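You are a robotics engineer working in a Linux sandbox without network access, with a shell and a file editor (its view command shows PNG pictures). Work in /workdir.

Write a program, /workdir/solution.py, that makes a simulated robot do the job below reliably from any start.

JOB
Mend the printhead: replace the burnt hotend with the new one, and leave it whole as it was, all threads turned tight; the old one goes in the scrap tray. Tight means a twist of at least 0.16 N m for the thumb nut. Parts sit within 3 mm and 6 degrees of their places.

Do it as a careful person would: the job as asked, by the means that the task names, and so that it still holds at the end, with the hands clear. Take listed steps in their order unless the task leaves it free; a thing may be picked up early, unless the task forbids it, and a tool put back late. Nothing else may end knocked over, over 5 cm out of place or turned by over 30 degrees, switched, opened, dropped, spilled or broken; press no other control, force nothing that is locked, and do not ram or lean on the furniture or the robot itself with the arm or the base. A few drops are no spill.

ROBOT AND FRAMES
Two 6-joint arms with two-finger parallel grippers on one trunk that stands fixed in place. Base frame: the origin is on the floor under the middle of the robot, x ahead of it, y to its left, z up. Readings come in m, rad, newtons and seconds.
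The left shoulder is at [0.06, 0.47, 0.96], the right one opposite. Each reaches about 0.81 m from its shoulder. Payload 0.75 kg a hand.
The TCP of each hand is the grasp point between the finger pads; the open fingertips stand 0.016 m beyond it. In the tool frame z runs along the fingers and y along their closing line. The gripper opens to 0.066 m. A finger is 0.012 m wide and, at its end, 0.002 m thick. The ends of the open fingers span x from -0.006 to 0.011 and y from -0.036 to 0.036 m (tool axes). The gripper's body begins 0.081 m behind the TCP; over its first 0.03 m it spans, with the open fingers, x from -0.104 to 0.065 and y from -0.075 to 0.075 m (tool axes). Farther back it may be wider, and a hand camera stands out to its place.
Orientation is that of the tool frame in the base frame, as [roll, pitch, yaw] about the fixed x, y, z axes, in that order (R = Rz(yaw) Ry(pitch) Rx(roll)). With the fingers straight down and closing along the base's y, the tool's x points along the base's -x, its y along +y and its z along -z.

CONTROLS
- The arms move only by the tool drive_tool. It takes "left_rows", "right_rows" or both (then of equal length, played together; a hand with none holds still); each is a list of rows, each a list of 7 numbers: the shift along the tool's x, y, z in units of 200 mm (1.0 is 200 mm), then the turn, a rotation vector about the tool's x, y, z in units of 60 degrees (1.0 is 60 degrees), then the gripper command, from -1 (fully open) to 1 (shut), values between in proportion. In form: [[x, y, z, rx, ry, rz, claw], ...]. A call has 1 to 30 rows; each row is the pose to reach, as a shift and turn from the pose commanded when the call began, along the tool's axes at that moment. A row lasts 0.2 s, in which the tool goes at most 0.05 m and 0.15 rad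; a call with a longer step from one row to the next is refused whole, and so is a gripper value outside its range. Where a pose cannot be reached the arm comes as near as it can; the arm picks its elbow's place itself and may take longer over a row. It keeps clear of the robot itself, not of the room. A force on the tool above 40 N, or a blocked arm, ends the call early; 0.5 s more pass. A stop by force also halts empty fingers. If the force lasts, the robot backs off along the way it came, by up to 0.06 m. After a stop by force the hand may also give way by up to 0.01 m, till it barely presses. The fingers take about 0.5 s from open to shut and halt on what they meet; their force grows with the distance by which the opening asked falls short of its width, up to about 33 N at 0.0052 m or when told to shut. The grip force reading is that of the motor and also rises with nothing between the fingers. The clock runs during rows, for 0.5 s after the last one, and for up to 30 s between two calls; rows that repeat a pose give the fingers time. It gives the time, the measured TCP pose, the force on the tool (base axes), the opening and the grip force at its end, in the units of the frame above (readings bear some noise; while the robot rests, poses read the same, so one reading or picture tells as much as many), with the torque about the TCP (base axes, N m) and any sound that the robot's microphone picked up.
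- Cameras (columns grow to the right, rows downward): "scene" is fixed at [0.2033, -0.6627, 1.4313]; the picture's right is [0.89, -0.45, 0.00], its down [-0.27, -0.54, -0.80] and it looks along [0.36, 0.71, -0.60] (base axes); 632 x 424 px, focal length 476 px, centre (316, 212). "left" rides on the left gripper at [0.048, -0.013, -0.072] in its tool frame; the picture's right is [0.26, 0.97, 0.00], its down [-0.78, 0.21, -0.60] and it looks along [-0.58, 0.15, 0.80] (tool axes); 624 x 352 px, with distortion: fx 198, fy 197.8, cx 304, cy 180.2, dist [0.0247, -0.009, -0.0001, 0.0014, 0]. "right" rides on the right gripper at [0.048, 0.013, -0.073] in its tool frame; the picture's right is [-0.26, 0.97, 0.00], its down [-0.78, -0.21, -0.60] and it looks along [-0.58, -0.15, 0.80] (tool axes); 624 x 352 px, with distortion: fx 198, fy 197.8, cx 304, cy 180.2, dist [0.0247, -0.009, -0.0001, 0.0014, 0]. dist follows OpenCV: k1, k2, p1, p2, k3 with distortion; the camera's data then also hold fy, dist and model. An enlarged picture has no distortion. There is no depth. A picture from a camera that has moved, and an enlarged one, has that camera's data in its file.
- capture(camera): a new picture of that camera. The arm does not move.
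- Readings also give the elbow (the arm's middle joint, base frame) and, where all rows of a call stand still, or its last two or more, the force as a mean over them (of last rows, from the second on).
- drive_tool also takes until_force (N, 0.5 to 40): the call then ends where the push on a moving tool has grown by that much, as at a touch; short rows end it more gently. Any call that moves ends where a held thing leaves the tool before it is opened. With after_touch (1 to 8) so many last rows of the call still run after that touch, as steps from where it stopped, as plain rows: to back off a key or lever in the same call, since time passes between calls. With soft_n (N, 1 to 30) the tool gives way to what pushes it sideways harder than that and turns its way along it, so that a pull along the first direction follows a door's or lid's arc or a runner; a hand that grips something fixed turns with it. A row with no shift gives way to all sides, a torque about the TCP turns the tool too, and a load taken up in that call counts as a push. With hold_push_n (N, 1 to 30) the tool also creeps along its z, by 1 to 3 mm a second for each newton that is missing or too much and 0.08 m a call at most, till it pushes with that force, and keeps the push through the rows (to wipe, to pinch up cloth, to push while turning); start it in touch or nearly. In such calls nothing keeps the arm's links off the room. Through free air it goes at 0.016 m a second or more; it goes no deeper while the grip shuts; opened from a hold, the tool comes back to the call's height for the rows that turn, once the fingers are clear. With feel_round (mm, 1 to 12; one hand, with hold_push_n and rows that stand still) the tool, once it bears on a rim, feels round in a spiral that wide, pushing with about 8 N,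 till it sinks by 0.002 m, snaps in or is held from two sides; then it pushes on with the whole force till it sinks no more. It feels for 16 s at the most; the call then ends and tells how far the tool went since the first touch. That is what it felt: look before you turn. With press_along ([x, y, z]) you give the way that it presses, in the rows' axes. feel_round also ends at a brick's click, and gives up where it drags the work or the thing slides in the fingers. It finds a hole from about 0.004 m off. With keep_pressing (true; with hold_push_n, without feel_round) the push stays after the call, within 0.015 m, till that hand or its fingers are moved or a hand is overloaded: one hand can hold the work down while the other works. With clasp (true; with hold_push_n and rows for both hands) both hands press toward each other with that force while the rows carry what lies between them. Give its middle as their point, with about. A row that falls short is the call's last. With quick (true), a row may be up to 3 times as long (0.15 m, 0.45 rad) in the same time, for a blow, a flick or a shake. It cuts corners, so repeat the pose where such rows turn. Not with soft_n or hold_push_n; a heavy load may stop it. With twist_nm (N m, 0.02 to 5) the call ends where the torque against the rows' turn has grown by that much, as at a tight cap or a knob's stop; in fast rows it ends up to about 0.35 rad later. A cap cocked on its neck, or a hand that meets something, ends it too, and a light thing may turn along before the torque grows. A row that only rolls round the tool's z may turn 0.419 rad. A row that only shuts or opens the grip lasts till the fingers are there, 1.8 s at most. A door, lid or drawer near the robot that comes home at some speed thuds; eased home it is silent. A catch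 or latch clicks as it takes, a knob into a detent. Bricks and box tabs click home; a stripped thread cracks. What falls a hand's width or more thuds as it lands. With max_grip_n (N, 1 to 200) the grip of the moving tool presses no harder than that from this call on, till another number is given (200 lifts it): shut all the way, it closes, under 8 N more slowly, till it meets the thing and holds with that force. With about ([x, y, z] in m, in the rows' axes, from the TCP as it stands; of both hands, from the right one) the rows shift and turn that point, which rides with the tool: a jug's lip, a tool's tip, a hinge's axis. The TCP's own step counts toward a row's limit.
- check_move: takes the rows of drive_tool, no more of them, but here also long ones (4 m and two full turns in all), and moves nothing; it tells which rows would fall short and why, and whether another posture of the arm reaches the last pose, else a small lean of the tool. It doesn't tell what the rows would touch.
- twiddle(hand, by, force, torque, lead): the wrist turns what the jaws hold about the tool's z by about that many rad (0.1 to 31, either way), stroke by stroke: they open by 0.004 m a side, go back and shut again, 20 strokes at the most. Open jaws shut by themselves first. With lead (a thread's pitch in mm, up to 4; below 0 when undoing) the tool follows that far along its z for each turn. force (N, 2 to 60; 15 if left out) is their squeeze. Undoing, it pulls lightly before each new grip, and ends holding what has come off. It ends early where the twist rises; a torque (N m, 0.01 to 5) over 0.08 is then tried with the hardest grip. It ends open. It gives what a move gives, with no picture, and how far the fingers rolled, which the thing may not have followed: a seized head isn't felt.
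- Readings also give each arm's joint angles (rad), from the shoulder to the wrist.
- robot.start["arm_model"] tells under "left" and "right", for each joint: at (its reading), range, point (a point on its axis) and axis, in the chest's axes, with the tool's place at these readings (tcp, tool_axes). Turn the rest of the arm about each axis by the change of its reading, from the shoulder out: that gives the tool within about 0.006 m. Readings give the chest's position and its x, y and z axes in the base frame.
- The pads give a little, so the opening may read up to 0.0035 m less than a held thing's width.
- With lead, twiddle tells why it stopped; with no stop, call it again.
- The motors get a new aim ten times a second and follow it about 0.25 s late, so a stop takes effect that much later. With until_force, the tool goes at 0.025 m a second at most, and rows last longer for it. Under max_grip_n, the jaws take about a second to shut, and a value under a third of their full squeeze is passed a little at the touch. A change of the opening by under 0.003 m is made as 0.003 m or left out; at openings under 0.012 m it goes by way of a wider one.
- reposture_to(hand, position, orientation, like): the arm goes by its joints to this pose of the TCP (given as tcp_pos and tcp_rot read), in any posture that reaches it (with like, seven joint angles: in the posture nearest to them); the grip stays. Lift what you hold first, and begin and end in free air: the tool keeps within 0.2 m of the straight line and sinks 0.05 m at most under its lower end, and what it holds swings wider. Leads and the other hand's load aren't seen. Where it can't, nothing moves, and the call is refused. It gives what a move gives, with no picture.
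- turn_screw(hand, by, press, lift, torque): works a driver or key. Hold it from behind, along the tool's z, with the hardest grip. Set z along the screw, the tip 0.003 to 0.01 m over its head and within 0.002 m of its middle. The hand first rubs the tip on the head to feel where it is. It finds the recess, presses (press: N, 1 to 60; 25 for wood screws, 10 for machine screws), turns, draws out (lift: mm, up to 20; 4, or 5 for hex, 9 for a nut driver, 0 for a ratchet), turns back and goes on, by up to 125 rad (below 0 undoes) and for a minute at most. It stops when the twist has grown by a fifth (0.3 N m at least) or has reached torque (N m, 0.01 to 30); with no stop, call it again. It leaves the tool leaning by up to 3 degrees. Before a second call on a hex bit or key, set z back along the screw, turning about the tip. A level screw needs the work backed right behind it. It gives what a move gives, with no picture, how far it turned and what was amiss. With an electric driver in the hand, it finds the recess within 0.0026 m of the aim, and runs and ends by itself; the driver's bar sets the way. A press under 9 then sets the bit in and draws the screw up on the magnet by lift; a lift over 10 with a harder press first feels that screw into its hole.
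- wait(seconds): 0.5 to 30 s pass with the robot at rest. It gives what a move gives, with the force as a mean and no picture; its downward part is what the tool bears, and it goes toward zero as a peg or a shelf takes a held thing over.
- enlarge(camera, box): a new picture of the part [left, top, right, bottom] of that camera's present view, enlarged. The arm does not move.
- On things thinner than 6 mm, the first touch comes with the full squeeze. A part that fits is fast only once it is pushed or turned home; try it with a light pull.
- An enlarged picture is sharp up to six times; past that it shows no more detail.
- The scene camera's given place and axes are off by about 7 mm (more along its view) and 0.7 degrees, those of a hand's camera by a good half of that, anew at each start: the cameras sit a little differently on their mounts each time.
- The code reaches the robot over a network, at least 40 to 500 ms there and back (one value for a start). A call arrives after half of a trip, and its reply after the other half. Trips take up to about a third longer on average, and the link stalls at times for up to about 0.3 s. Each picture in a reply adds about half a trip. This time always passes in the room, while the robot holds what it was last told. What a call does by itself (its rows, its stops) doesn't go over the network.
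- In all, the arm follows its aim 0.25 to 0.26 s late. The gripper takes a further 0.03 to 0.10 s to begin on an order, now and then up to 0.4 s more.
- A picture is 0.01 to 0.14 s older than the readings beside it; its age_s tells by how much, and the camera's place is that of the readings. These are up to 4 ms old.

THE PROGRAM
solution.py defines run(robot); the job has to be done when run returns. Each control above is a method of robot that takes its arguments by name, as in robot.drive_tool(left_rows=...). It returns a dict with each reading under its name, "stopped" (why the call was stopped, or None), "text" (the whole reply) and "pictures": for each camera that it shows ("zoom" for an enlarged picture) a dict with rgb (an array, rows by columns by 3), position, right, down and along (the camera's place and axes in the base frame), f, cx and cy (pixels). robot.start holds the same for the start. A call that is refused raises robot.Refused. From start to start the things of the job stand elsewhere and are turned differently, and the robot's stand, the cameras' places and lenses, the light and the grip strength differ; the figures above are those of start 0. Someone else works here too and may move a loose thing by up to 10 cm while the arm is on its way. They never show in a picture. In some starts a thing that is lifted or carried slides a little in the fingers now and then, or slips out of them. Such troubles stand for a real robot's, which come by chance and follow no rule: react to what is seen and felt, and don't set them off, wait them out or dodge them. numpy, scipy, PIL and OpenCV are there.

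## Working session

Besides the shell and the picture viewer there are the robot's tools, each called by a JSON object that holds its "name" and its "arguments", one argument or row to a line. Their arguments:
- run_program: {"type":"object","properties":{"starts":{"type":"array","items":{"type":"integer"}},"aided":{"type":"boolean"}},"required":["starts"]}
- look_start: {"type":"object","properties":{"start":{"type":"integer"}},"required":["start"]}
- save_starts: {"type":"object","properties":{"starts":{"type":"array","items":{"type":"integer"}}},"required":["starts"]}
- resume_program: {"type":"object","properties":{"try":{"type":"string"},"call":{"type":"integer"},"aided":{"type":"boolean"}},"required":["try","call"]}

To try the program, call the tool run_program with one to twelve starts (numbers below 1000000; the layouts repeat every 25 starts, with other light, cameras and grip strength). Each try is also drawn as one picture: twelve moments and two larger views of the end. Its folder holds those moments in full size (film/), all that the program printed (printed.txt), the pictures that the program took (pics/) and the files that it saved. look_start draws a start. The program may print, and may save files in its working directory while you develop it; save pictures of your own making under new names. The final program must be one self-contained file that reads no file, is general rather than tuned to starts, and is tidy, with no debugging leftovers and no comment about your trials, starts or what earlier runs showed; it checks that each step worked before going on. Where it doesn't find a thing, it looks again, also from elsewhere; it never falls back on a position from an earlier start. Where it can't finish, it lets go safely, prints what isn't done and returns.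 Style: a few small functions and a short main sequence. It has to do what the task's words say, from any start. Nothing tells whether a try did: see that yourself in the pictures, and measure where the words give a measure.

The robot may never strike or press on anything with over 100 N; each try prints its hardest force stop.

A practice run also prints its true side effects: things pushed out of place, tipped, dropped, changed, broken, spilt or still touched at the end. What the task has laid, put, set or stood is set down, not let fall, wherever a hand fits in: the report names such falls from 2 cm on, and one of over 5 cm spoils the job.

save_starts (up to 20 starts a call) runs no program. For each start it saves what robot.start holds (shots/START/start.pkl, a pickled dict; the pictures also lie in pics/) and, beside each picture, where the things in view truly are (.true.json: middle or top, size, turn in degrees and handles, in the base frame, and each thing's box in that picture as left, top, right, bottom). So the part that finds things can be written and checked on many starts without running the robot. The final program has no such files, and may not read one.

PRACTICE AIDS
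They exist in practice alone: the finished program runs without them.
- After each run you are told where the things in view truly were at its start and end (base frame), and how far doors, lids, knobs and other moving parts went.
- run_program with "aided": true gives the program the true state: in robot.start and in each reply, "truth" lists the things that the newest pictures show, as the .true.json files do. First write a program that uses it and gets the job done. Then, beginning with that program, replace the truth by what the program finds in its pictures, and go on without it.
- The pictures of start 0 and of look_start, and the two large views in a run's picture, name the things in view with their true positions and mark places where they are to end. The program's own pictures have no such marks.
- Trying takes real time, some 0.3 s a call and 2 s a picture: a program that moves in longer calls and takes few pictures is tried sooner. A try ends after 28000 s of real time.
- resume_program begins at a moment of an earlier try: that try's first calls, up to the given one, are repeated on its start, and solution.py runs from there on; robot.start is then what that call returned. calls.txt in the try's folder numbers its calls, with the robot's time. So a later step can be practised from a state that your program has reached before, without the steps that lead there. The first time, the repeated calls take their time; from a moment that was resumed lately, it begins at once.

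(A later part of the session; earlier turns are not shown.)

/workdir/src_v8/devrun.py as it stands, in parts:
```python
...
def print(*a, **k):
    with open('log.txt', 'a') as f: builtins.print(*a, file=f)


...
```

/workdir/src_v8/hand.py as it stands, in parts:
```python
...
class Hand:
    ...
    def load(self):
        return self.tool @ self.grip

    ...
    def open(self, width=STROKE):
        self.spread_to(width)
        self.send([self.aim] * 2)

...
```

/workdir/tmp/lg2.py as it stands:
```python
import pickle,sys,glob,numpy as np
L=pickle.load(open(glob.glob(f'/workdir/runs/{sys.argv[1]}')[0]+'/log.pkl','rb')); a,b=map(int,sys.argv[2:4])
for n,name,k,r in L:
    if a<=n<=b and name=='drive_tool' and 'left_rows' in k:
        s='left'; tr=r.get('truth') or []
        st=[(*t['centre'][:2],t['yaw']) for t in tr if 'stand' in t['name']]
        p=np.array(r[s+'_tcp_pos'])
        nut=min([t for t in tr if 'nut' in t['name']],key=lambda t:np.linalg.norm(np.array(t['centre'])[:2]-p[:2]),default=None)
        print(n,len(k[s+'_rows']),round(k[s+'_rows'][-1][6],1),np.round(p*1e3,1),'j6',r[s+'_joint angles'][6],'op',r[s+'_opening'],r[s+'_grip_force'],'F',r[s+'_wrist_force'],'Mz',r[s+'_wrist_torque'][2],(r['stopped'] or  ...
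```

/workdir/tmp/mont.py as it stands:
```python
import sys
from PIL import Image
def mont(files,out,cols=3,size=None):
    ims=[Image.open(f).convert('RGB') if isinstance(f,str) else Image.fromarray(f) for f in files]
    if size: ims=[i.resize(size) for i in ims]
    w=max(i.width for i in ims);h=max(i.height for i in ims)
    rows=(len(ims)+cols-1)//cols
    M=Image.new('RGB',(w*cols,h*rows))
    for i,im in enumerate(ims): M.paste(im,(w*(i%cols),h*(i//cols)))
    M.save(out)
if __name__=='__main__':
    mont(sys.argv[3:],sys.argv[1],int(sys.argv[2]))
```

```bash
cd /workdir/tmp; python3 lg2.py 041_start27 505 572 | cut -c1-230
```

```text
505 6 -0.5 [492.7 439.7 839.2] j6 1.737 op 0.0482 0.1 F [-3.3, 0.1, -1.2] Mz 0.01  (0.517, 0.412, -84.0) ([0.494, 0.44, 0.826], -68.0)
506 5 -0.5 [494.8 441.6 841. ] j6 1.737 op 0.0482 0.0 F [-1.0, 1.6, -0.8] Mz -0.02  (0.517, 0.412, -84.0) ([0.494, 0.44, 0.826], -68.0)
507 5 -0.5 [494.9 440.7 841. ] j6 1.738 op 0.0482 0.1 F [1.1, 0.3, 0.0] Mz -0.01  (0.517, 0.412, -84.0) ([0.494, 0.44, 0.826], -68.0)
508 5 -0.5 [493.2 440.1 839.8] j6 1.738 op 0.0482 0.0 F [-3.1, 0.2, -1.3] Mz 0.03  (0.517, 0.412, -84.0) ([0.494, 0.44, 0.826], -68.0)
509 4 -0.0 [493.5 440.1 839.9] j6 2.822 op 0.0342 0.1 F [-1.6, 0.2, -2.0] Mz 0.01  (0.517, 0.412, -84.0) ([0.494, 0.44, 0.826], -68.0)
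510 15 1.0 [492.4 440.  839.8] j6 -2.758 op 0.0227 12.5 F [-4.0, 0.4, 0.6] Mz 0.09  (0.516, 0.412, -83.0) ([0.493, 0.44, 0.825], -27.0)
511 15 -0.0 [493.5 440.6 839.9] j6 2.82 op 0.0338 0.0 F [4.8, -0.5, 0.8] Mz -0.01  (0.516, 0.412, -83.0) ([0.493, 0.44, 0.825], -27.0)
512 15 1.0 [492.7 440.3 839.7] j6 -2.751 op 0.0227 12.0 F [3.6, -1.0, 0.5] Mz 0.05  (0.516, 0.412, -83.0) ([0.492, 0.44, 0.825], 12.0)
513 15 -0.0 [492.8 440.8 839.8] j6 2.822 op 0.0338 0.0 F [5.0, 0.2, -0.7] Mz 0.01  (0.516, 0.412, -83.0) ([0.492, 0.44, 0.825], 12.0)
514 5 -0.0 [493.3 438.9 838.1] j6 2.826 op 0.0338 0.1 F [-2.8, 0.1, -1.9] Mz 0.02  (0.516, 0.412, -83.0) ([0.492, 0.44, 0.825], 12.0)
515 5 -0.0 [493.4 439.7 839.7] j6 2.827 op 0.0338 0.0 F [0.6, 0.4, -1.8] Mz -0.01  (0.516, 0.412, -83.0) ([0.492, 0.44, 0.825], 12.0)
516 5 -0.0 [494.2 440.8 839.6] j6 2.817 op 0.0338 0.1 F [6.4, -0.8, -1.1] Mz -0.02  (0.516, 0.412, -83.0) ([0.492, 0.44, 0.825], 12.0)
517 15 1.0 [493.2 441.  838.7] j6 -2.754 op 0.0223 12.7 F [1.5, 0.0, 0.5] Mz 0.01  (0.515, 0.413, -83.0) ([0.492, 0.44, 0.824], 54.0)
518 15 -0.0 [493.9 441.7 838.9] j6 2.827 op 0.0335 0.0 F [1.5, -0.7, -0.5] Mz -0.01  (0.515, 0.413, -83.0) ([0.492, 0.44, 0.824], 53.0)
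519 5 -0.0 [493.3 440.5 839.1] j6 2.829 op 0.0335 0.0 F [-2.8, 0.5, -1.8] Mz 0.02  (0.515, 0.413, -83.0) ([0.492, 0.44, 0.824], 53.0)
520 15 1.0 [493.1 441.9 838.7] j6 -2.756 op 0.0223 12.5 F [-0.7, 1.7, -0.9] Mz -0.01  (0.515, 0.414, -83.0) ([0.492, 0.441, 0.823], 96.0)
521 15 -0.0 [493.1 441.1 838.9] j6 2.813 op 0.0346 0.0 F [2.2, -0.4, -1.0] Mz -0.01  (0.515, 0.414, -83.0) ([0.492, 0.441, 0.823], 96.0)
522 5 -0.0 [493.4 440.8 837.6] j6 2.813 op 0.0346 0.1 F [3.9, -0.2, -2.7] Mz 0.02  (0.515, 0.414, -83.0) ([0.492, 0.441, 0.823], 96.0)
523 15 1.0 [492.2 442.1 837.2] j6 -2.756 op 0.0223 12.8 F [-0.4, 0.2, -0.6] Mz 0.02  (0.514, 0.414, -83.0) ([0.49, 0.441, 0.823], 140.0)
524 15 -0.0 [493.2 441.9 837.7] j6 2.813 op 0.0346 0.2 F [1.9, -0.2, -0.6] Mz 0.01  (0.514, 0.414, -83.0) ([0.49, 0.441, 0.823], 139.0)
525 5 -0.0 [494.1 440.3 836.5] j6 2.817 op 0.0346 0.1 F [1.2, -0.3, -0.9] Mz 0.04  (0.514, 0.414, -83.0) ([0.49, 0.441, 0.823], 139.0)
526 15 1.0 [493.7 442.8 836.1] j6 -2.754 op 0.022 15.8 F [-4.4, 2.0, -2.2] Mz 0.01  (0.513, 0.414, -82.0) ([0.489, 0.441, 0.822], -177.0)
527 15 -0.0 [493.3 441.9 836. ] j6 2.819 op 0.0338 0.1 F [2.0, -0.3, -1.6] Mz 0.03  (0.513, 0.414, -82.0) ([0.489, 0.441, 0.822], -174.0)
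528 5 -0.0 [493.5 441.3 836.1] j6 2.824 op 0.0338 0.1 F [3.7, -0.2, -2.3] Mz 0.01  (0.513, 0.414, -82.0) ([0.489, 0.441, 0.822], -174.0)
529 15 1.0 [497.3 444.1 838. ] j6 -2.758 op 0.0 25.5 F [1.9, -0.5, -0.2] Mz -0.01 row 15 (left hand): the held thing left t (0.509, 0.414, -78.0) ([0.483, 0.439, 0.821], -60.0)
530 9 -0.0 [494.3 450.2 838.6] j6 0.476 op 0.0324 0.0 F [-6.7, 4.2, 10.4] Mz -0.35  (0.531, 0.394, -80.0) ([0.506, 0.42, 0.821], -62.0)
531 5 -0.0 [495.4 450.9 839.1] j6 0.466 op 0.0331 0.1 F [-10.5, 5.1, 0.2] Mz -0.09  (0.531, 0.394, -80.0) ([0.506, 0.42, 0.821], -63.0)
532 5 -0.0 [495.2 450.9 838.9] j6 0.469 op 0.0328 0.1 F [-11.6, 7.3, -0.1] Mz -0.1  (0.531, 0.394, -80.0) ([0.506, 0.42, 0.821], -63.0)
533 5 -0.0 [495.3 450.8 838.9] j6 0.471 op 0.0328 0.2 F [-9.5, 7.2, 2.2] Mz -0.06  (0.531, 0.394, -80.0) ([0.506, 0.42, 0.821], -63.0)
534 5 -0.0 [495.3 450.6 838.6] j6 0.473 op 0.032 0.0 F [-2.4, 8.5, 8.3] Mz -0.03  (0.531, 0.394, -80.0) ([0.506, 0.42, 0.821], -63.0)
535 5 -0.0 [495.1 450.6 838.6] j6 0.478 op 0.0324 0.0 F [-6.7, 9.6, 6.5] Mz -0.02  (0.531, 0.394, -80.0) ([0.506, 0.42, 0.821], -63.0)
536 5 -0.0 [495.3 450.5 838.8] j6 0.485 op 0.032 0.0 F [-4.4, 11.7, 8.6] Mz -0.01  (0.531, 0.394, -80.0) ([0.506, 0.42, 0.821], -63.0)
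537 5 -0.0 [495.3 450.4 838.7] j6 0.478 op 0.032 0.0 F [-0.7, 11.1, 8.0] Mz -0.12  (0.531, 0.394, -80.0) ([0.506, 0.42, 0.821], -62.0)
538 5 -0.0 [494.8 445.4 838.9] j6 0.487 op 0.0331 0.0 F [-5.7, 7.4, 0.2] Mz -0.07  (0.531, 0.389, -79.0) ([0.506, 0.414, 0.821], -61.0)
539 5 -0.0 [494.7 440.7 838.8] j6 0.485 op 0.0328 0.1 F [-5.0, 8.3, 3.1] Mz 0.07  (0.532, 0.385, -78.0) ([0.506, 0.41, 0.821], -60.0)
541 2 -0.0 [495.  440.2 838.8] j6 0.417 op 0.0331 0.1 F [-7.8, 7.8, 1.7] Mz -0.01  (0.531, 0.385, -77.0) ([0.505, 0.409, 0.821], -59.0)
542 5 -0.0 [505.5 416.1 838.9] j6 0.466 op 0.032 0.0 F [-3.9, 12.3, 7.0] Mz 0.05  (0.541, 0.361, -76.0) ([0.515, 0.385, 0.821], -58.0)
543 5 -0.0 [505.8 415.6 838.7] j6 0.459 op 0.0317 0.1 F [-5.4, 12.8, 11.4] Mz -0.11  (0.541, 0.361, -76.0) ([0.515, 0.385, 0.821], -58.0)
544 5 -0.0 [506.  415.5 838.7] j6 0.464 op 0.0313 0.1 F [-2.0, 12.9, 16.8] Mz 0.02  (0.542, 0.361, -76.0) ([0.515, 0.385, 0.821], -58.0)
545 5 -0.0 [506.6 408.8 838. ] j6 0.464 op 0.032 0.1 F [1.6, 9.0, 13.0] Mz 0.03  (0.543, 0.354, -75.0) ([0.516, 0.378, 0.821], -57.0)
546 5 -0.0 [506.5 409.  838.1] j6 0.459 op 0.0328 0.2 F [-9.0, 10.4, 8.5] Mz -0.07  (0.543, 0.354, -75.0) ([0.516, 0.378, 0.821], -57.0)
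547 5 -0.0 [506.4 408.9 837.9] j6 0.464 op 0.0324 0.1 F [-6.8, 8.9, 12.2] Mz -0.09  (0.543, 0.354, -75.0) ([0.516, 0.378, 0.821], -57.0)
548 5 -0.0 [506.4 409.  837.8] j6 0.461 op 0.0324 0.0 F [-1.2, 7.7, 14.8] Mz -0.07  (0.543, 0.354, -75.0) ([0.516, 0.378, 0.821], -57.0)
549 2 1.0 [505.4 398.8 833.6] j6 0.461 op 0.0 25.3 F [1.6, 0.2, 3.0] Mz 0.02  (0.543, 0.354, -75.0) ([0.516, 0.378, 0.821], -57.0)
550 2 1.0 [505.2 398.4 832.8] j6 0.421 op 0.0 25.7 F [3.3, 0.7, 2.0] Mz 0.05  (0.543, 0.354, -75.0) ([0.516, 0.378, 0.821], -57.0)
551 2 1.0 [504.8 397.6 832.6] j6 0.375 op 0.0 25.8 F [3.0, 0.0, 2.7] Mz 0.06  (0.543, 0.354, -75.0) ([0.516, 0.378, 0.821], -57.0)
552 2 1.0 [504.6 397.7 832.3] j6 0.323 op 0.0 25.6 F [-0.2, 0.6, 1.6] Mz 0.06  (0.543, 0.354, -75.0) ([0.516, 0.378, 0.821], -57.0)
553 2 1.0 [504.5 397.8 832.2] j6 0.272 op 0.0 26.0 F [-0.6, 0.6, 0.5] Mz 0.06  (0.543, 0.354, -75.0) ([0.516, 0.378, 0.821], -57.0)
554 2 1.0 [504.4 397.8 832.1] j6 0.223 op 0.0 26.0 F [-0.5, -0.6, 0.1] Mz 0.04  (0.543, 0.354, -75.0) ([0.516, 0.378, 0.821], -57.0)
555 2 1.0 [503.9 397.6 832. ] j6 0.176 op 0.0 25.3 F [-4.1, 1.5, -0.5] Mz 0.08  (0.543, 0.354, -75.0) ([0.516, 0.378, 0.821], -57.0)
556 2 1.0 [502.7 397.8 832. ] j6 0.124 op 0.0 25.6 F [-6.0, 1.2, -0.3] Mz 0.02  (0.543, 0.354, -75.0) ([0.516, 0.378, 0.821], -57.0)
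557 2 1.0 [503. 397. 832.] j6 0.07 op 0.0 26.3 F [-4.2, 0.3, 0.4] Mz -0.05  (0.543, 0.354, -75.0) ([0.516, 0.378, 0.821], -57.0)
558 2 1.0 [502.3 396.7 832.5] j6 0.024 op 0.0 25.3 F [-8.8, 2.3, 0.2] Mz 0.07  (0.543, 0.354, -75.0) ([0.516, 0.378, 0.821], -57.0)
559 2 1.0 [503.5 397.1 832.6] j6 -0.023 op 0.0 25.5 F [-1.1, -0.3, 1.6] Mz 0.07  (0.543, 0.354, -75.0) ([0.516, 0.378, 0.821], -57.0)
560 2 1.0 [503.5 396.7 832.5] j6 -0.082 op 0.0 26.0 F [-2.3, -0.6, 0.4] Mz -0.01  (0.543, 0.354, -75.0) ([0.516, 0.378, 0.821], -57.0)
561 2 1.0 [503.4 396.3 832.3] j6 -0.127 op 0.0 25.7 F [-2.9, 0.5, 1.8] Mz 0.01  (0.543, 0.354, -75.0) ([0.516, 0.378, 0.821], -57.0)
562 9 -0.0 [502.9 396.1 833.4] j6 2.793 op 0.0338 0.2 F [-5.3, 0.7, 0.6] Mz 0.02  (0.559, 0.359, -85.0) ([0.536, 0.387, 0.821], -66.0)
563 5 -0.0 [502.1 398.8 831. ] j6 2.793 op 0.0338 0.0 F [-6.5, 1.4, 1.4] Mz -0.02  (0.559, 0.359, -85.0) ([0.536, 0.387, 0.821], -66.0)
564 5 -0.0 [503.4 401.3 831. ] j6 2.789 op 0.0338 0.0 F [0.7, -0.1, 0.9] Mz -0.01  (0.559, 0.359, -85.0) ([0.536, 0.387, 0.821], -66.0)
565 5 -0.0 [503.9 401.7 832. ] j6 2.794 op 0.0338 0.0 F [1.9, 0.2, 0.1] Mz 0.03  (0.559, 0.359, -85.0) ([0.536, 0.387, 0.821], -66.0)
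566 5 -0.0 [504.8 404.6 834.9] j6 2.78 op 0.0338 0.0 F [-5.5, 0.4, 0.6] Mz -0.06  (0.559, 0.359, -85.0) ([0.536, 0.387, 0.821], -66.0)
567 5 -0.0 [505.4 407.  827. ] j6 2.78 op 0.0338 0.0 F [2.2, -0.1, -1.7] Mz 0.0  (0.559, 0.359, -85.0) ([0.536, 0.387, 0.821], -66.0)
568 5 -0.0 [505.6 406.7 834.3] j6 2.782 op 0.0338 0.0 F [3.7, -0.4, 1.1] Mz -0.02  (0.559, 0.359, -85.0) ([0.536, 0.387, 0.821], -66.0)
569 5 -0.0 [505.4 409.3 836.4] j6 2.786 op 0.0338 0.1 F [-8.4, 1.2, 0.2] Mz -0.02  (0.559, 0.359, -85.0) ([0.536, 0.387, 0.821], -66.0)
570 15 1.0 [506.3 407.2 837.2] j6 -2.791 op 0.0 19.6 F [-4.6, 0.6, 1.2] Mz -0.01  (0.559, 0.359, -85.0) ([0.536, 0.387, 0.821], -66.0)
571 7 1.0 [505.4 404.1 878.6] j6 -2.784 op 0.0 18.7 F [-6.5, 0.8, -1.4] Mz -0.03  (0.559, 0.359, -85.0) ([0.536, 0.387, 0.821], -66.0)
572 2 -1.0 [505.5 404.2 878.6] j6 -2.784 op 0.0659 0.1 F [2.1, -0.4, -0.2] Mz -0.01  (0.559, 0.359, -85.0) ([0.536, 0.387, 0.821], -66.0)
```

```bash
cd /workdir/tmp; cat sf.py ms.py; grep -n -A40 '=== 1 \|=== 2 ' ../runs/041_start50/log.txt | cut -c1-170 | head -90; ls ../runs/041_start50
```

```text
"show fits: sf.py run cols call..."
import sys,pickle,glob,re
sys.path[:0]=['/workdir','/workdir/tmp']
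import numpy as np,cv2
from PIL import Image
import types
S=types.ModuleType('S');sys.modules['S']=S
exec(''.join(open(f'/workdir/src/{f}.py').read() for f in('vis','est','parts','hand','bench','job')),S.__dict__)
from mont import mont
np.set_printoptions(precision=2,suppress=True,linewidth=200)
def model(n): return S.FINGERS[int(n[1:])] if n in('F1','F-1') else getattr(S,n)
def rundir(r): return r if '/' in r else glob.glob(f'/workdir/runs/{r}*')[0]
def picof(run,f):
    import json
    d=rundir(run)
    for j in sorted(glob.glob(d+'/pics/*_zoom.json')):
        if j not in _J: _J[j]=json.load(open(j))
    c=[j for j in _J if j.startswith(d+'/') and np.allclose(_J[j]['position'],f['data']['position'],atol=1e-6) and all(abs(_J[j][k]-f['data'][k])<1e-6 for k in('cx','cy','f','age_s'))]
    return S.Picture(dict(f['data'],rgb=np.array(Image.open(c[0][:-4]+'png').convert('RGB'))))
_J={}
def fits(run): return pickle.load(open(rundir(run)+'/fits.pkl','rb'))
def unpack(f): return [(model(n),A) for n,A in f['group']],[(model(n),A,g) for n,A,g in f['others']]
def overlay(pic,items,scale=1,g=0.75):
    im=cv2.resize((255*(pic.rgb/255.)**g).astype(np.uint8),None,fx=scale,fy=scale,interpolation=cv2.INTER_CUBIC)
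    for k,(grp,T,oth) in enumerate(items):
        P,t,w=pic.showing(grp,T,oth)
        for p in (pic.project(S.apply(T,P[w>0]))+0.5)*scale-0.5:
            cv2.circle(im,tuple(np.round(p*16).astype(int)),10,[(0,255,255),(255,0,255),(0,255,0)][k%3],-1,cv2.LINE_AA,4)
    return im
def show(run,calls,cols=3,scale=1,plain=False):
    F=fits(run);ims=[]
    for c in calls:
        fs=[f for f in F if f['call']==c]
        last={}
        for f in fs:
            k=f['group'][0][0]
            if k not in last or f['match']>=last[k]['match']: last[k]=f
        pic=picof(run,fs[0])
        im=overlay(pic,[] if plain else [(unpack(f)[0],f['T'],unpack(f)[1]) for f in last.values()],scale)
        cv2.putText(im,f'{c} '+' '.join(f"{k}:{f['match']:.2f}" for k,f in last.items()),(4,16),0,0.55,(255,0,0),2);ims.append(im)
    mont(ims,'/workdir/tmp/a.png',cols)
if __name__=='__main__':
    a=[x for x in sys.argv[1:] if not x.startswith('-')]
    show(a[0],[int(x) for x in a[2:]],int(a[1]),1.5 if '-b' in sys.argv else 1,'-p' in sys.argv)
def shots(run): return pickle.load(open(rundir(run)+'/shots.pkl','rb'))
"ms.py cols run:call ... [-p]"
from sf import *
ims=[]
for a in sys.argv[2:]:
    if a.startswith('-'): continue
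    run,cs=a.split(':'); F=fits(run)
    for c in map(int,cs.split(',')):
        fs=[f for f in F if f['call']==c]; last={}
        for f in fs:
            k=f['group'][0][0]
            if k not in last or f['match']>=last[k]['match']: last[k]=f
        pic=picof(run,fs[0])
        im=overlay(pic,[] if '-p' in sys.argv else [(unpack(f)[0],f['T'],unpack(f)[1]) for f in last.values()])
        cv2.putText(im,f'{run[4:]} {c} '+' '.join(f"{k}:{f['match']:.2f}" for k,f in last.items()),(4,16),0,0.55,(255,0,0),2);ims.append(im)
mont(ims,'/workdir/tmp/a.png',int(sys.argv[1]))
18:=== 1 take_off thumb nut
19-> pick_up call 26 t=57.7 left thumb nut
20-  match 28 stand 0.95 [-1.28  0.93 -0.32] [ 0.    0.03 -0.12] f=307
21-  match 30 stand 0.96 [ 0.08  0.06 -0.16] [-0.06 -0.04 -0.  ] f=290
22-> undo call 31 t=75.7 left thumb nut
23-  match 52 stand 0.92 [-1.02 -0.34 -0.32] [-0.12  0.16 -0.13] f=333
24-  load 53 thumb nut 1.00 [-0.26  0.01 -0.2 ] [0.01 0.15 0.01] open 0.0221
25-> set_down call 53 t=143.5 left
26-  # 54 ['stopped in row 7 (left hand): the held thing left the tool; the commanded pose is now the measured one']
27-> recover call 54 t=147.2 left
28-> recover call 56 t=150.7 right
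29-Trying again: stopped in row 7 (left hand): the held thing left the tool; the commanded pose is now the measured one.
30-  match 60 stand 0.97 [1.39 0.56 0.56] [ 0.02 -0.08  0.16] f=447
31-  inspect 60 thumb nut 0.33 None
32-  survey 62 thumb nut []
33-  survey 64 thumb nut []
34-  survey 66 thumb nut []
35-  survey 68 thumb nut []
36-  survey 70 thumb nut []
37-  survey 72 thumb nut []
38-  survey 74 thumb nut []
39-  survey 76 thumb nut []
40-  survey 78 thumb nut []
41-  survey 80 thumb nut []
42-  survey 82 thumb nut []
43-  survey 84 thumb nut []
44-  survey 86 thumb nut []
45-  survey 88 thumb nut []
46-  survey 90 thumb nut []
47-  survey 92 thumb nut []
48-  survey 94 thumb nut []
49-  survey 96 thumb nut []
50-> recover call 96 t=216.4 left
51-> recover call 98 t=219.1 right
52-Trying again: the thumb nut is nowhere to be seen.
53-  match 102 stand 0.98 [0.4  0.24 0.5 ] [-0.01  0.    0.09] f=447
54-  inspect 102 thumb nut 0.39 None
55-  survey 104 thumb nut []
56-  survey 106 thumb nut []
57-  survey 108 thumb nut []
58-  survey 110 thumb nut []
calls.txt
film
film.png
fits.pkl
log.pkl
log.txt
moves.txt
pics
printed.txt
solution.py
state_1.pkl
```

```bash
cd /workdir/tmp; for p in 039 040 041; do grep -H -B3 -A9 'left the tool' ../runs/${p}_*/log.txt | grep -v 'match\|recover\|survey' | cut -c9-190; done | head -120
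```

```text
039_start11/log.txt-  load 335 fan guard 0.99 [ 0.28  0.04 -0.01] [-0.14 -0.11 -0.05] open 0.053
039_start11/log.txt-> seat call 335 t=723.0 left fan guard
039_start11/log.txt:  # 336 ['stopped in row 9 (left hand): the held thing left the tool; the commanded pose is now the measured one']
039_start11/log.txt:Trying again: stopped in row 9 (left hand): the held thing left the tool; the commanded pose is now the measured one.
039_start11/log.txt-  recognise 343 fan guard [527. 481. 747.] True 15 [([0.529, 0.48, 0.753], 16)]
039_start11/log.txt-> pick_up call 343 t=738.8 left fan guard
039_start11/log.txt-  load 352 fan guard 0.98 [ 0.36  0.03 -0.11] [0.04 0.11 0.05] open 0.053
039_start11/log.txt-> seat call 352 t=755.5 left fan guard
039_start11/log.txt-> sight call 353 t=761.8 left

039_start17/log.txt-  load 233 new hotend 0.86 [-1.09 -0.08 -0.1 ] [ 0.92 -0.19  0.28] open 0.0493
039_start17/log.txt-> set_down call 233 t=517.2 left
039_start17/log.txt:  # 234 ['stopped in row 7 (left hand): the held thing left the tool; the commanded pose is now the measured one']
039_start17/log.txt:Trying again: stopped in row 7 (left hand): the held thing left the tool; the commanded pose is now the measured one.
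039_start17/log.txt-  recognise 241 new hotend [621.  88. 764.] True 0 [([0.622, 0.08, 0.76], 90)]
039_start17/log.txt-> pick_up call 241 t=530.4 left new hotend
039_start17/log.txt-  load 253 new hotend 0.96 [ 0.03 -0.04 -0.11] [ 0.38  0.55 -0.17] open 0.0496
039_start17/log.txt-> set_down call 253 t=563.4 left
039_start17/log.txt-  load 255 new hotend 0.92 [0.02 0.02 0.06] [0.03 0.08 0.2 ] open 0.0496

039_start19/log.txt-  load 138 clamp plate 1.00 [-0.31  0.03 -0.04] [-0.17  0.26  0.45] open 0.0531
039_start19/log.txt-> set_down call 138 t=290.7 left
039_start19/log.txt:  # 139 ['stopped in row 8 (left hand): the held thing left the tool; the commanded pose is now the measured one']
039_start19/log.txt:Trying again: stopped in row 8 (left hand): the held thing left the tool; the commanded pose is now the measured one.
039_start19/log.txt-  recognise 146 clamp plate [593. 292. 747.] True 21 [([0.589, 0.3, 0.754], 22)]
039_start19/log.txt-    clamp plate at [585.71 294.29 753.61] -133.2 | true ([0.589, 0.3, 0.754], -132.0, 22)
039_start19/log.txt-== checkpoint 6 call 146 time 303.5 cpu 24 02:45:43
039_start19/log.txt-=== 6 take_off air duct
039_start19/log.txt-> pick_up call 146 t=303.5 left air duct

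039_start22/log.txt-> do_up call 495 t=900.3 left thumb nut
039_start22/log.txt:  # 528 ['stopped in row 4 (left hand): the held thing left the tool; the commanded pose is now the measured one']
039_start22/log.txt-> wring call 528 t=990.5 left thumb nut
039_start22/log.txt-    wring True [0.04, 0.01, 0.03, 0.05, 0.01, 0.05, 0.0, 0.04, 0.13, 0.19, 0.23, 0.29, 0.32]
039_start22/log.txt-  inspect 557 thumb nut 1.00 [-0.04 -0.03 -0.79  0.03 -0.27  0.01]
039_start22/log.txt-    thumb nut at [604.59 408.11 821.51] -103.7 | true ([0.599, 0.425, 0.821], -131.0, 0)
039_start22/log.txt-== checkpoint 16 call 557 time 1035.1 cpu 60 03:00:33
041_start27/log.txt-> do_up call 500 t=939.5 left thumb nut
041_start27/log.txt:  # 529 ['stopped in row 15 (left hand): the held thing left the tool; the commanded pose is now the measured one']
041_start27/log.txt-> wring call 529 t=1023.8 left thumb nut
041_start27/log.txt-    wring False [0.02, 0.05, 0.06, 0.06, 0.06, 0.04, 0.08, 0.02, -0.05, 0.07, 0.07, -0.01, 0.01]
041_start27/log.txt-Trying again: the fingers lost the thumb nut.
041_start27/log.txt-> do_up call 574 t=1098.4 left thumb nut

041_start37/log.txt:  # 473 ['stopped in row 7 (left hand): the held thing left the tool; the commanded pose is now the measured one']
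041_start37/log.txt-> wring call 473 t=1068.5 left thumb nut
041_start37/log.txt-    wring True [-0.01, -0.02, 0.07, 0.02, -0.01, 0.2, 0.15, 0.17, 0.2, 0.27, 0.3, 0.34]
041_start37/log.txt-  inspect 495 thumb nut 1.00 [-0.08 -0.17 -0.83  0.2  -0.36 -0.01]
041_start37/log.txt-    thumb nut at [453.52 400.18 821.56] -105.3 | true ([0.453, 0.399, 0.821], -124.0, 0)
041_start37/log.txt-== checkpoint 16 call 495 time 1105.7 cpu 74 04:38:43

041_start38/log.txt-  load 155 clamp plate 1.00 [ 0.45 -0.04 -0.1 ] [ 0.15  0.11 -0.27] open 0.053
041_start38/log.txt-> set_down call 155 t=318.3 left
041_start38/log.txt:  # 156 ['stopped in row 8 (left hand): the held thing left the tool; the commanded pose is now the measured one']
041_start38/log.txt:Trying again: stopped in row 8 (left hand): the held thing left the tool; the commanded pose is now the measured one.
041_start38/log.txt-  recognise 163 clamp plate [576. 390. 747.] True 0 [([0.58, 0.381, 0.744], 0)]
041_start38/log.txt-    clamp plate at [577.65 387.87 743.99] -74.6 | true ([0.58, 0.381, 0.744], -75.0, 0)
041_start38/log.txt-== checkpoint 6 call 163 time 331.3 cpu 24 04:22:27
041_start38/log.txt-=== 6 take_off air duct
041_start38/log.txt-> pick_up call 163 t=331.3 left air duct

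041_start38/log.txt-  load 214 burnt hotend 0.93 [1.15 0.38 0.45] [-0.1   0.81  0.23] open 0.0227
041_start38/log.txt:  # 215 ['stopped in row 6 (right hand): the held thing left the tool; the commanded pose is now the measured one']
041_start38/log.txt:Trying again: stopped in row 6 (right hand): the held thing left the tool; the commanded pose is now the measured one.
041_start38/log.txt-  recognise 223 burnt hotend [488.  58. 764.] True 0 [([0.494, 0.058, 0.76], 90)]
041_start38/log.txt-> pick_up call 223 t=432.1 right burnt hotend
041_start38/log.txt-  load 235 burnt hotend 0.95 [ 0.67  0.14 -1.21] [0.09 0.54 0.11] open 0.0229
041_start38/log.txt-> set_down call 237 t=459.4 right

041_start50/log.txt-  load 53 thumb nut 1.00 [-0.26  0.01 -0.2 ] [0.01 0.15 0.01] open 0.0221
041_start50/log.txt-> set_down call 53 t=143.5 left
041_start50/log.txt:  # 54 ['stopped in row 7 (left hand): the held thing left the tool; the commanded pose is now the measured one']
041_start50/log.txt:Trying again: stopped in row 7 (left hand): the held thing left the tool; the commanded pose is now the measured one.
041_start50/log.txt-  inspect 60 thumb nut 0.33 None
```

```bash
cd /workdir; cat src/x14.py src/x15.py src/x16.py; cd tmp; python3 - <<'E'
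import pickle,numpy as np
L=pickle.load(open('../runs/041_start50/log.pkl','rb'))
for n,name,k,r in L:
    if 52<=n<=60:
        print(n,name,r.get('left_tcp_pos'),[(t['name'],t.get('centre'),t['yaw'],t.get('tilt')) for t in r.get('truth') or [] if 'nut' in t['name'] or 'stand' in t['name']])
E
OMP_NUM_THREADS=1 python3 ms.py 2 041_start50:60,102 -p
```

```text
def drill(bench, hand, part, n):
    def above(dz):
        return bench.belief[bench.stand] @ pose((0, 0, dz)) @ part.home @ inv(hand.grip)
    for k in range(n):
        print('> drill', k, hand.robot.n)
        enter(bench, hand, part, above)
        pull(hand, 14 * MM)
        hand.move(raised(hand.tool, 0.02) @ pose(np.random.uniform(-0.03, 0.03, 3) * (1, 1, 0)))


def main(robot):
    bench = Bench(robot); hand = bench.left
    bench.travel(hand, hand.vantage(np.r_[0.56, 0.52, BENCH], 0.28)); hand.calibrate()
    bench.find(hand, bench.stand)
    for turn in (-0.8, 1.2):
        bench.travel(hand, hand.vantage(apply(bench.belief[bench.stand], (0, 0, 0.04)), 0.22, turn)); bench.look(hand, bench.stand)
    attempt(bench, take_off, bench.nuts[0])
    pick_up(bench, hand, bench.nuts[1], grasp(bench.nuts[1]))
    drill(bench, hand, bench.nuts[1], 6)
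    attempt(bench, take_off, bench.nuts[1])
    pick_up(bench, hand, bench.guard, grasp(bench.guard))
    drill(bench, hand, bench.guard, 5)
    seat(bench, hand, bench.guard)
    builtins.print('DONE', robot.n, robot.time)


def drill(bench, hand, part, n):
    def above(dz):
        return bench.belief[bench.stand] @ pose((0, 0, dz)) @ part.home @ inv(hand.grip)
    for k in range(n):
        print('> drill', k, hand.robot.n)
        enter(bench, hand, part, above)
        pull(hand, 14 * MM)
        hand.move(raised(hand.tool, 0.02) @ pose(np.random.uniform(-0.03, 0.03, 3) * (1, 1, 0)))


def main(robot):
    bench = Bench(robot); hand = bench.left
    bench.travel(hand, hand.vantage(np.r_[0.56, 0.52, BENCH], 0.28)); hand.calibrate()
    bench.find(hand, bench.stand)
    for turn in (-0.8, 1.2):
        bench.travel(hand, hand.vantage(apply(bench.belief[bench.stand], (0, 0, 0.04)), 0.22, turn)); bench.look(hand, bench.stand)
    attempt(bench, take_off, bench.nuts[0])
    attempt(bench, take_off, bench.nuts[1])
    for part in (bench.guard, bench.fan, bench.clamp):
        pick_up(bench, hand, part, grasp(part))
        drill(bench, hand, part, 4)
        attempt(bench, take_off, part)
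    builtins.print('DONE', robot.n, robot.time)


def main(robot):
    bench, first = restore(RESUME, robot); refresh(bench, robot)
    hand, stand = bench.left, bench.stand
    bench.lose(stand, bench.belief[stand])
    bench.travel(hand, raised(bench.belief[stand] @ bench.guard.home @ grasp(bench.guard), 0.04))
    bench.find(hand, stand)
    shoulder = hand.chain.point[0]
    def tell(tag):
        tip = apply(inv(bench.belief[stand]) @ hand.tool, (PAD, 0, TIP))
        print(tag, hand.robot.n, tip * 1e3, hand.reply['left_wrist_force'], hand.q, [(t['centre'], t['yaw'], t['tilt']) for t in truth(robot, 'stand')])
    for roll in (0.0, 2.7):
        spot = apply(bench.belief[stand], (0.053, 0, 0.046))
        x, y, _ = spot - shoulder
        def P(spot, tilt=12 * DEG): return pose(spot, pointing(np.arctan2(y, x), tilt)) @ planar(0, 0, 0, roll) @ pose((-PAD, 0, -TIP))
        hand.spread_to(20 * MM)
        bench.travel(hand, raised(P(spot), 0.04)); bench.look(hand, stand)
        spot = apply(bench.belief[stand], (0.053, 0, 0.046))
        hand.spread_to(0); hand.move(raised(P(spot), 0.018), pace=0.008); hand.trim(raised(P(spot), 0.018), 0.001); tell('over')
        hand.move(raised(P(spot), -0.010), pace=0.005, free=False); tell('down')
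        way = (shoulder - spot) * (1, 1, 0); way /= norm(way)
        for d in (10, 20, 30):
            hand.move(raised(P(spot + way * d * MM), -0.010), pace=0.005, free=False); tell(d)
        hand.rise(0.05); hand.open(); bench.lose(stand, bench.belief[stand]); bench.find(hand, stand)
52 enlarge None [('print head stand', [0.478, 0.363, 0.782], -95.0, 0), ('thumb nut', [0.496, 0.352, 0.838], -15.0, 1), ('thumb nut', [0.461, 0.394, 0.821], -95.0, 0)]
53 enlarge None [('print head stand', [0.478, 0.363, 0.782], -95.0, 0), ('thumb nut', [0.496, 0.352, 0.838], -15.0, 1), ('thumb nut', [0.461, 0.394, 0.821], -95.0, 0)]
54 drive_tool [0.4695, 0.4105, 0.8588] [('print head stand', [0.478, 0.363, 0.782], -95.0, 0), ('thumb nut', [0.483, 0.379, 0.821], -24.0, 0), ('thumb nut', [0.461, 0.394, 0.821], -95.0, 0)]
55 drive_tool [0.4683, 0.4105, 0.8814] [('print head stand', [0.478, 0.363, 0.782], -95.0, 0), ('thumb nut', [0.483, 0.379, 0.821], -24.0, 0), ('thumb nut', [0.461, 0.394, 0.821], -95.0, 0)]
56 drive_tool [0.4686, 0.4103, 0.8818] [('print head stand', [0.478, 0.363, 0.782], -95.0, 0), ('thumb nut', [0.483, 0.379, 0.821], -24.0, 0), ('thumb nut', [0.461, 0.394, 0.821], -95.0, 0)]
57 drive_tool [0.4691, 0.4103, 0.8819] [('print head stand', [0.478, 0.363, 0.782], -95.0, 0), ('thumb nut', [0.483, 0.379, 0.821], -24.0, 0), ('thumb nut', [0.461, 0.394, 0.821], -95.0, 0)]
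58 drive_tool [0.4694, 0.4102, 0.8821] [('print head stand', [0.478, 0.363, 0.782], -95.0, 0), ('thumb nut', [0.483, 0.379, 0.821], -24.0, 0), ('thumb nut', [0.461, 0.394, 0.821], -95.0, 0)]
59 drive_tool [0.4934, 0.382, 0.8889] [('print head stand', [0.478, 0.363, 0.782], -95.0, 0), ('thumb nut', [0.483, 0.379, 0.821], -24.0, 0), ('thumb nut', [0.461, 0.394, 0.821], -95.0, 0)]
60 enlarge None [('print head stand', [0.478, 0.363, 0.782], -95.0, 0), ('thumb nut', [0.483, 0.379, 0.821], -24.0, 0), ('thumb nut', [0.461, 0.394, 0.821], -95.0, 0)]
```

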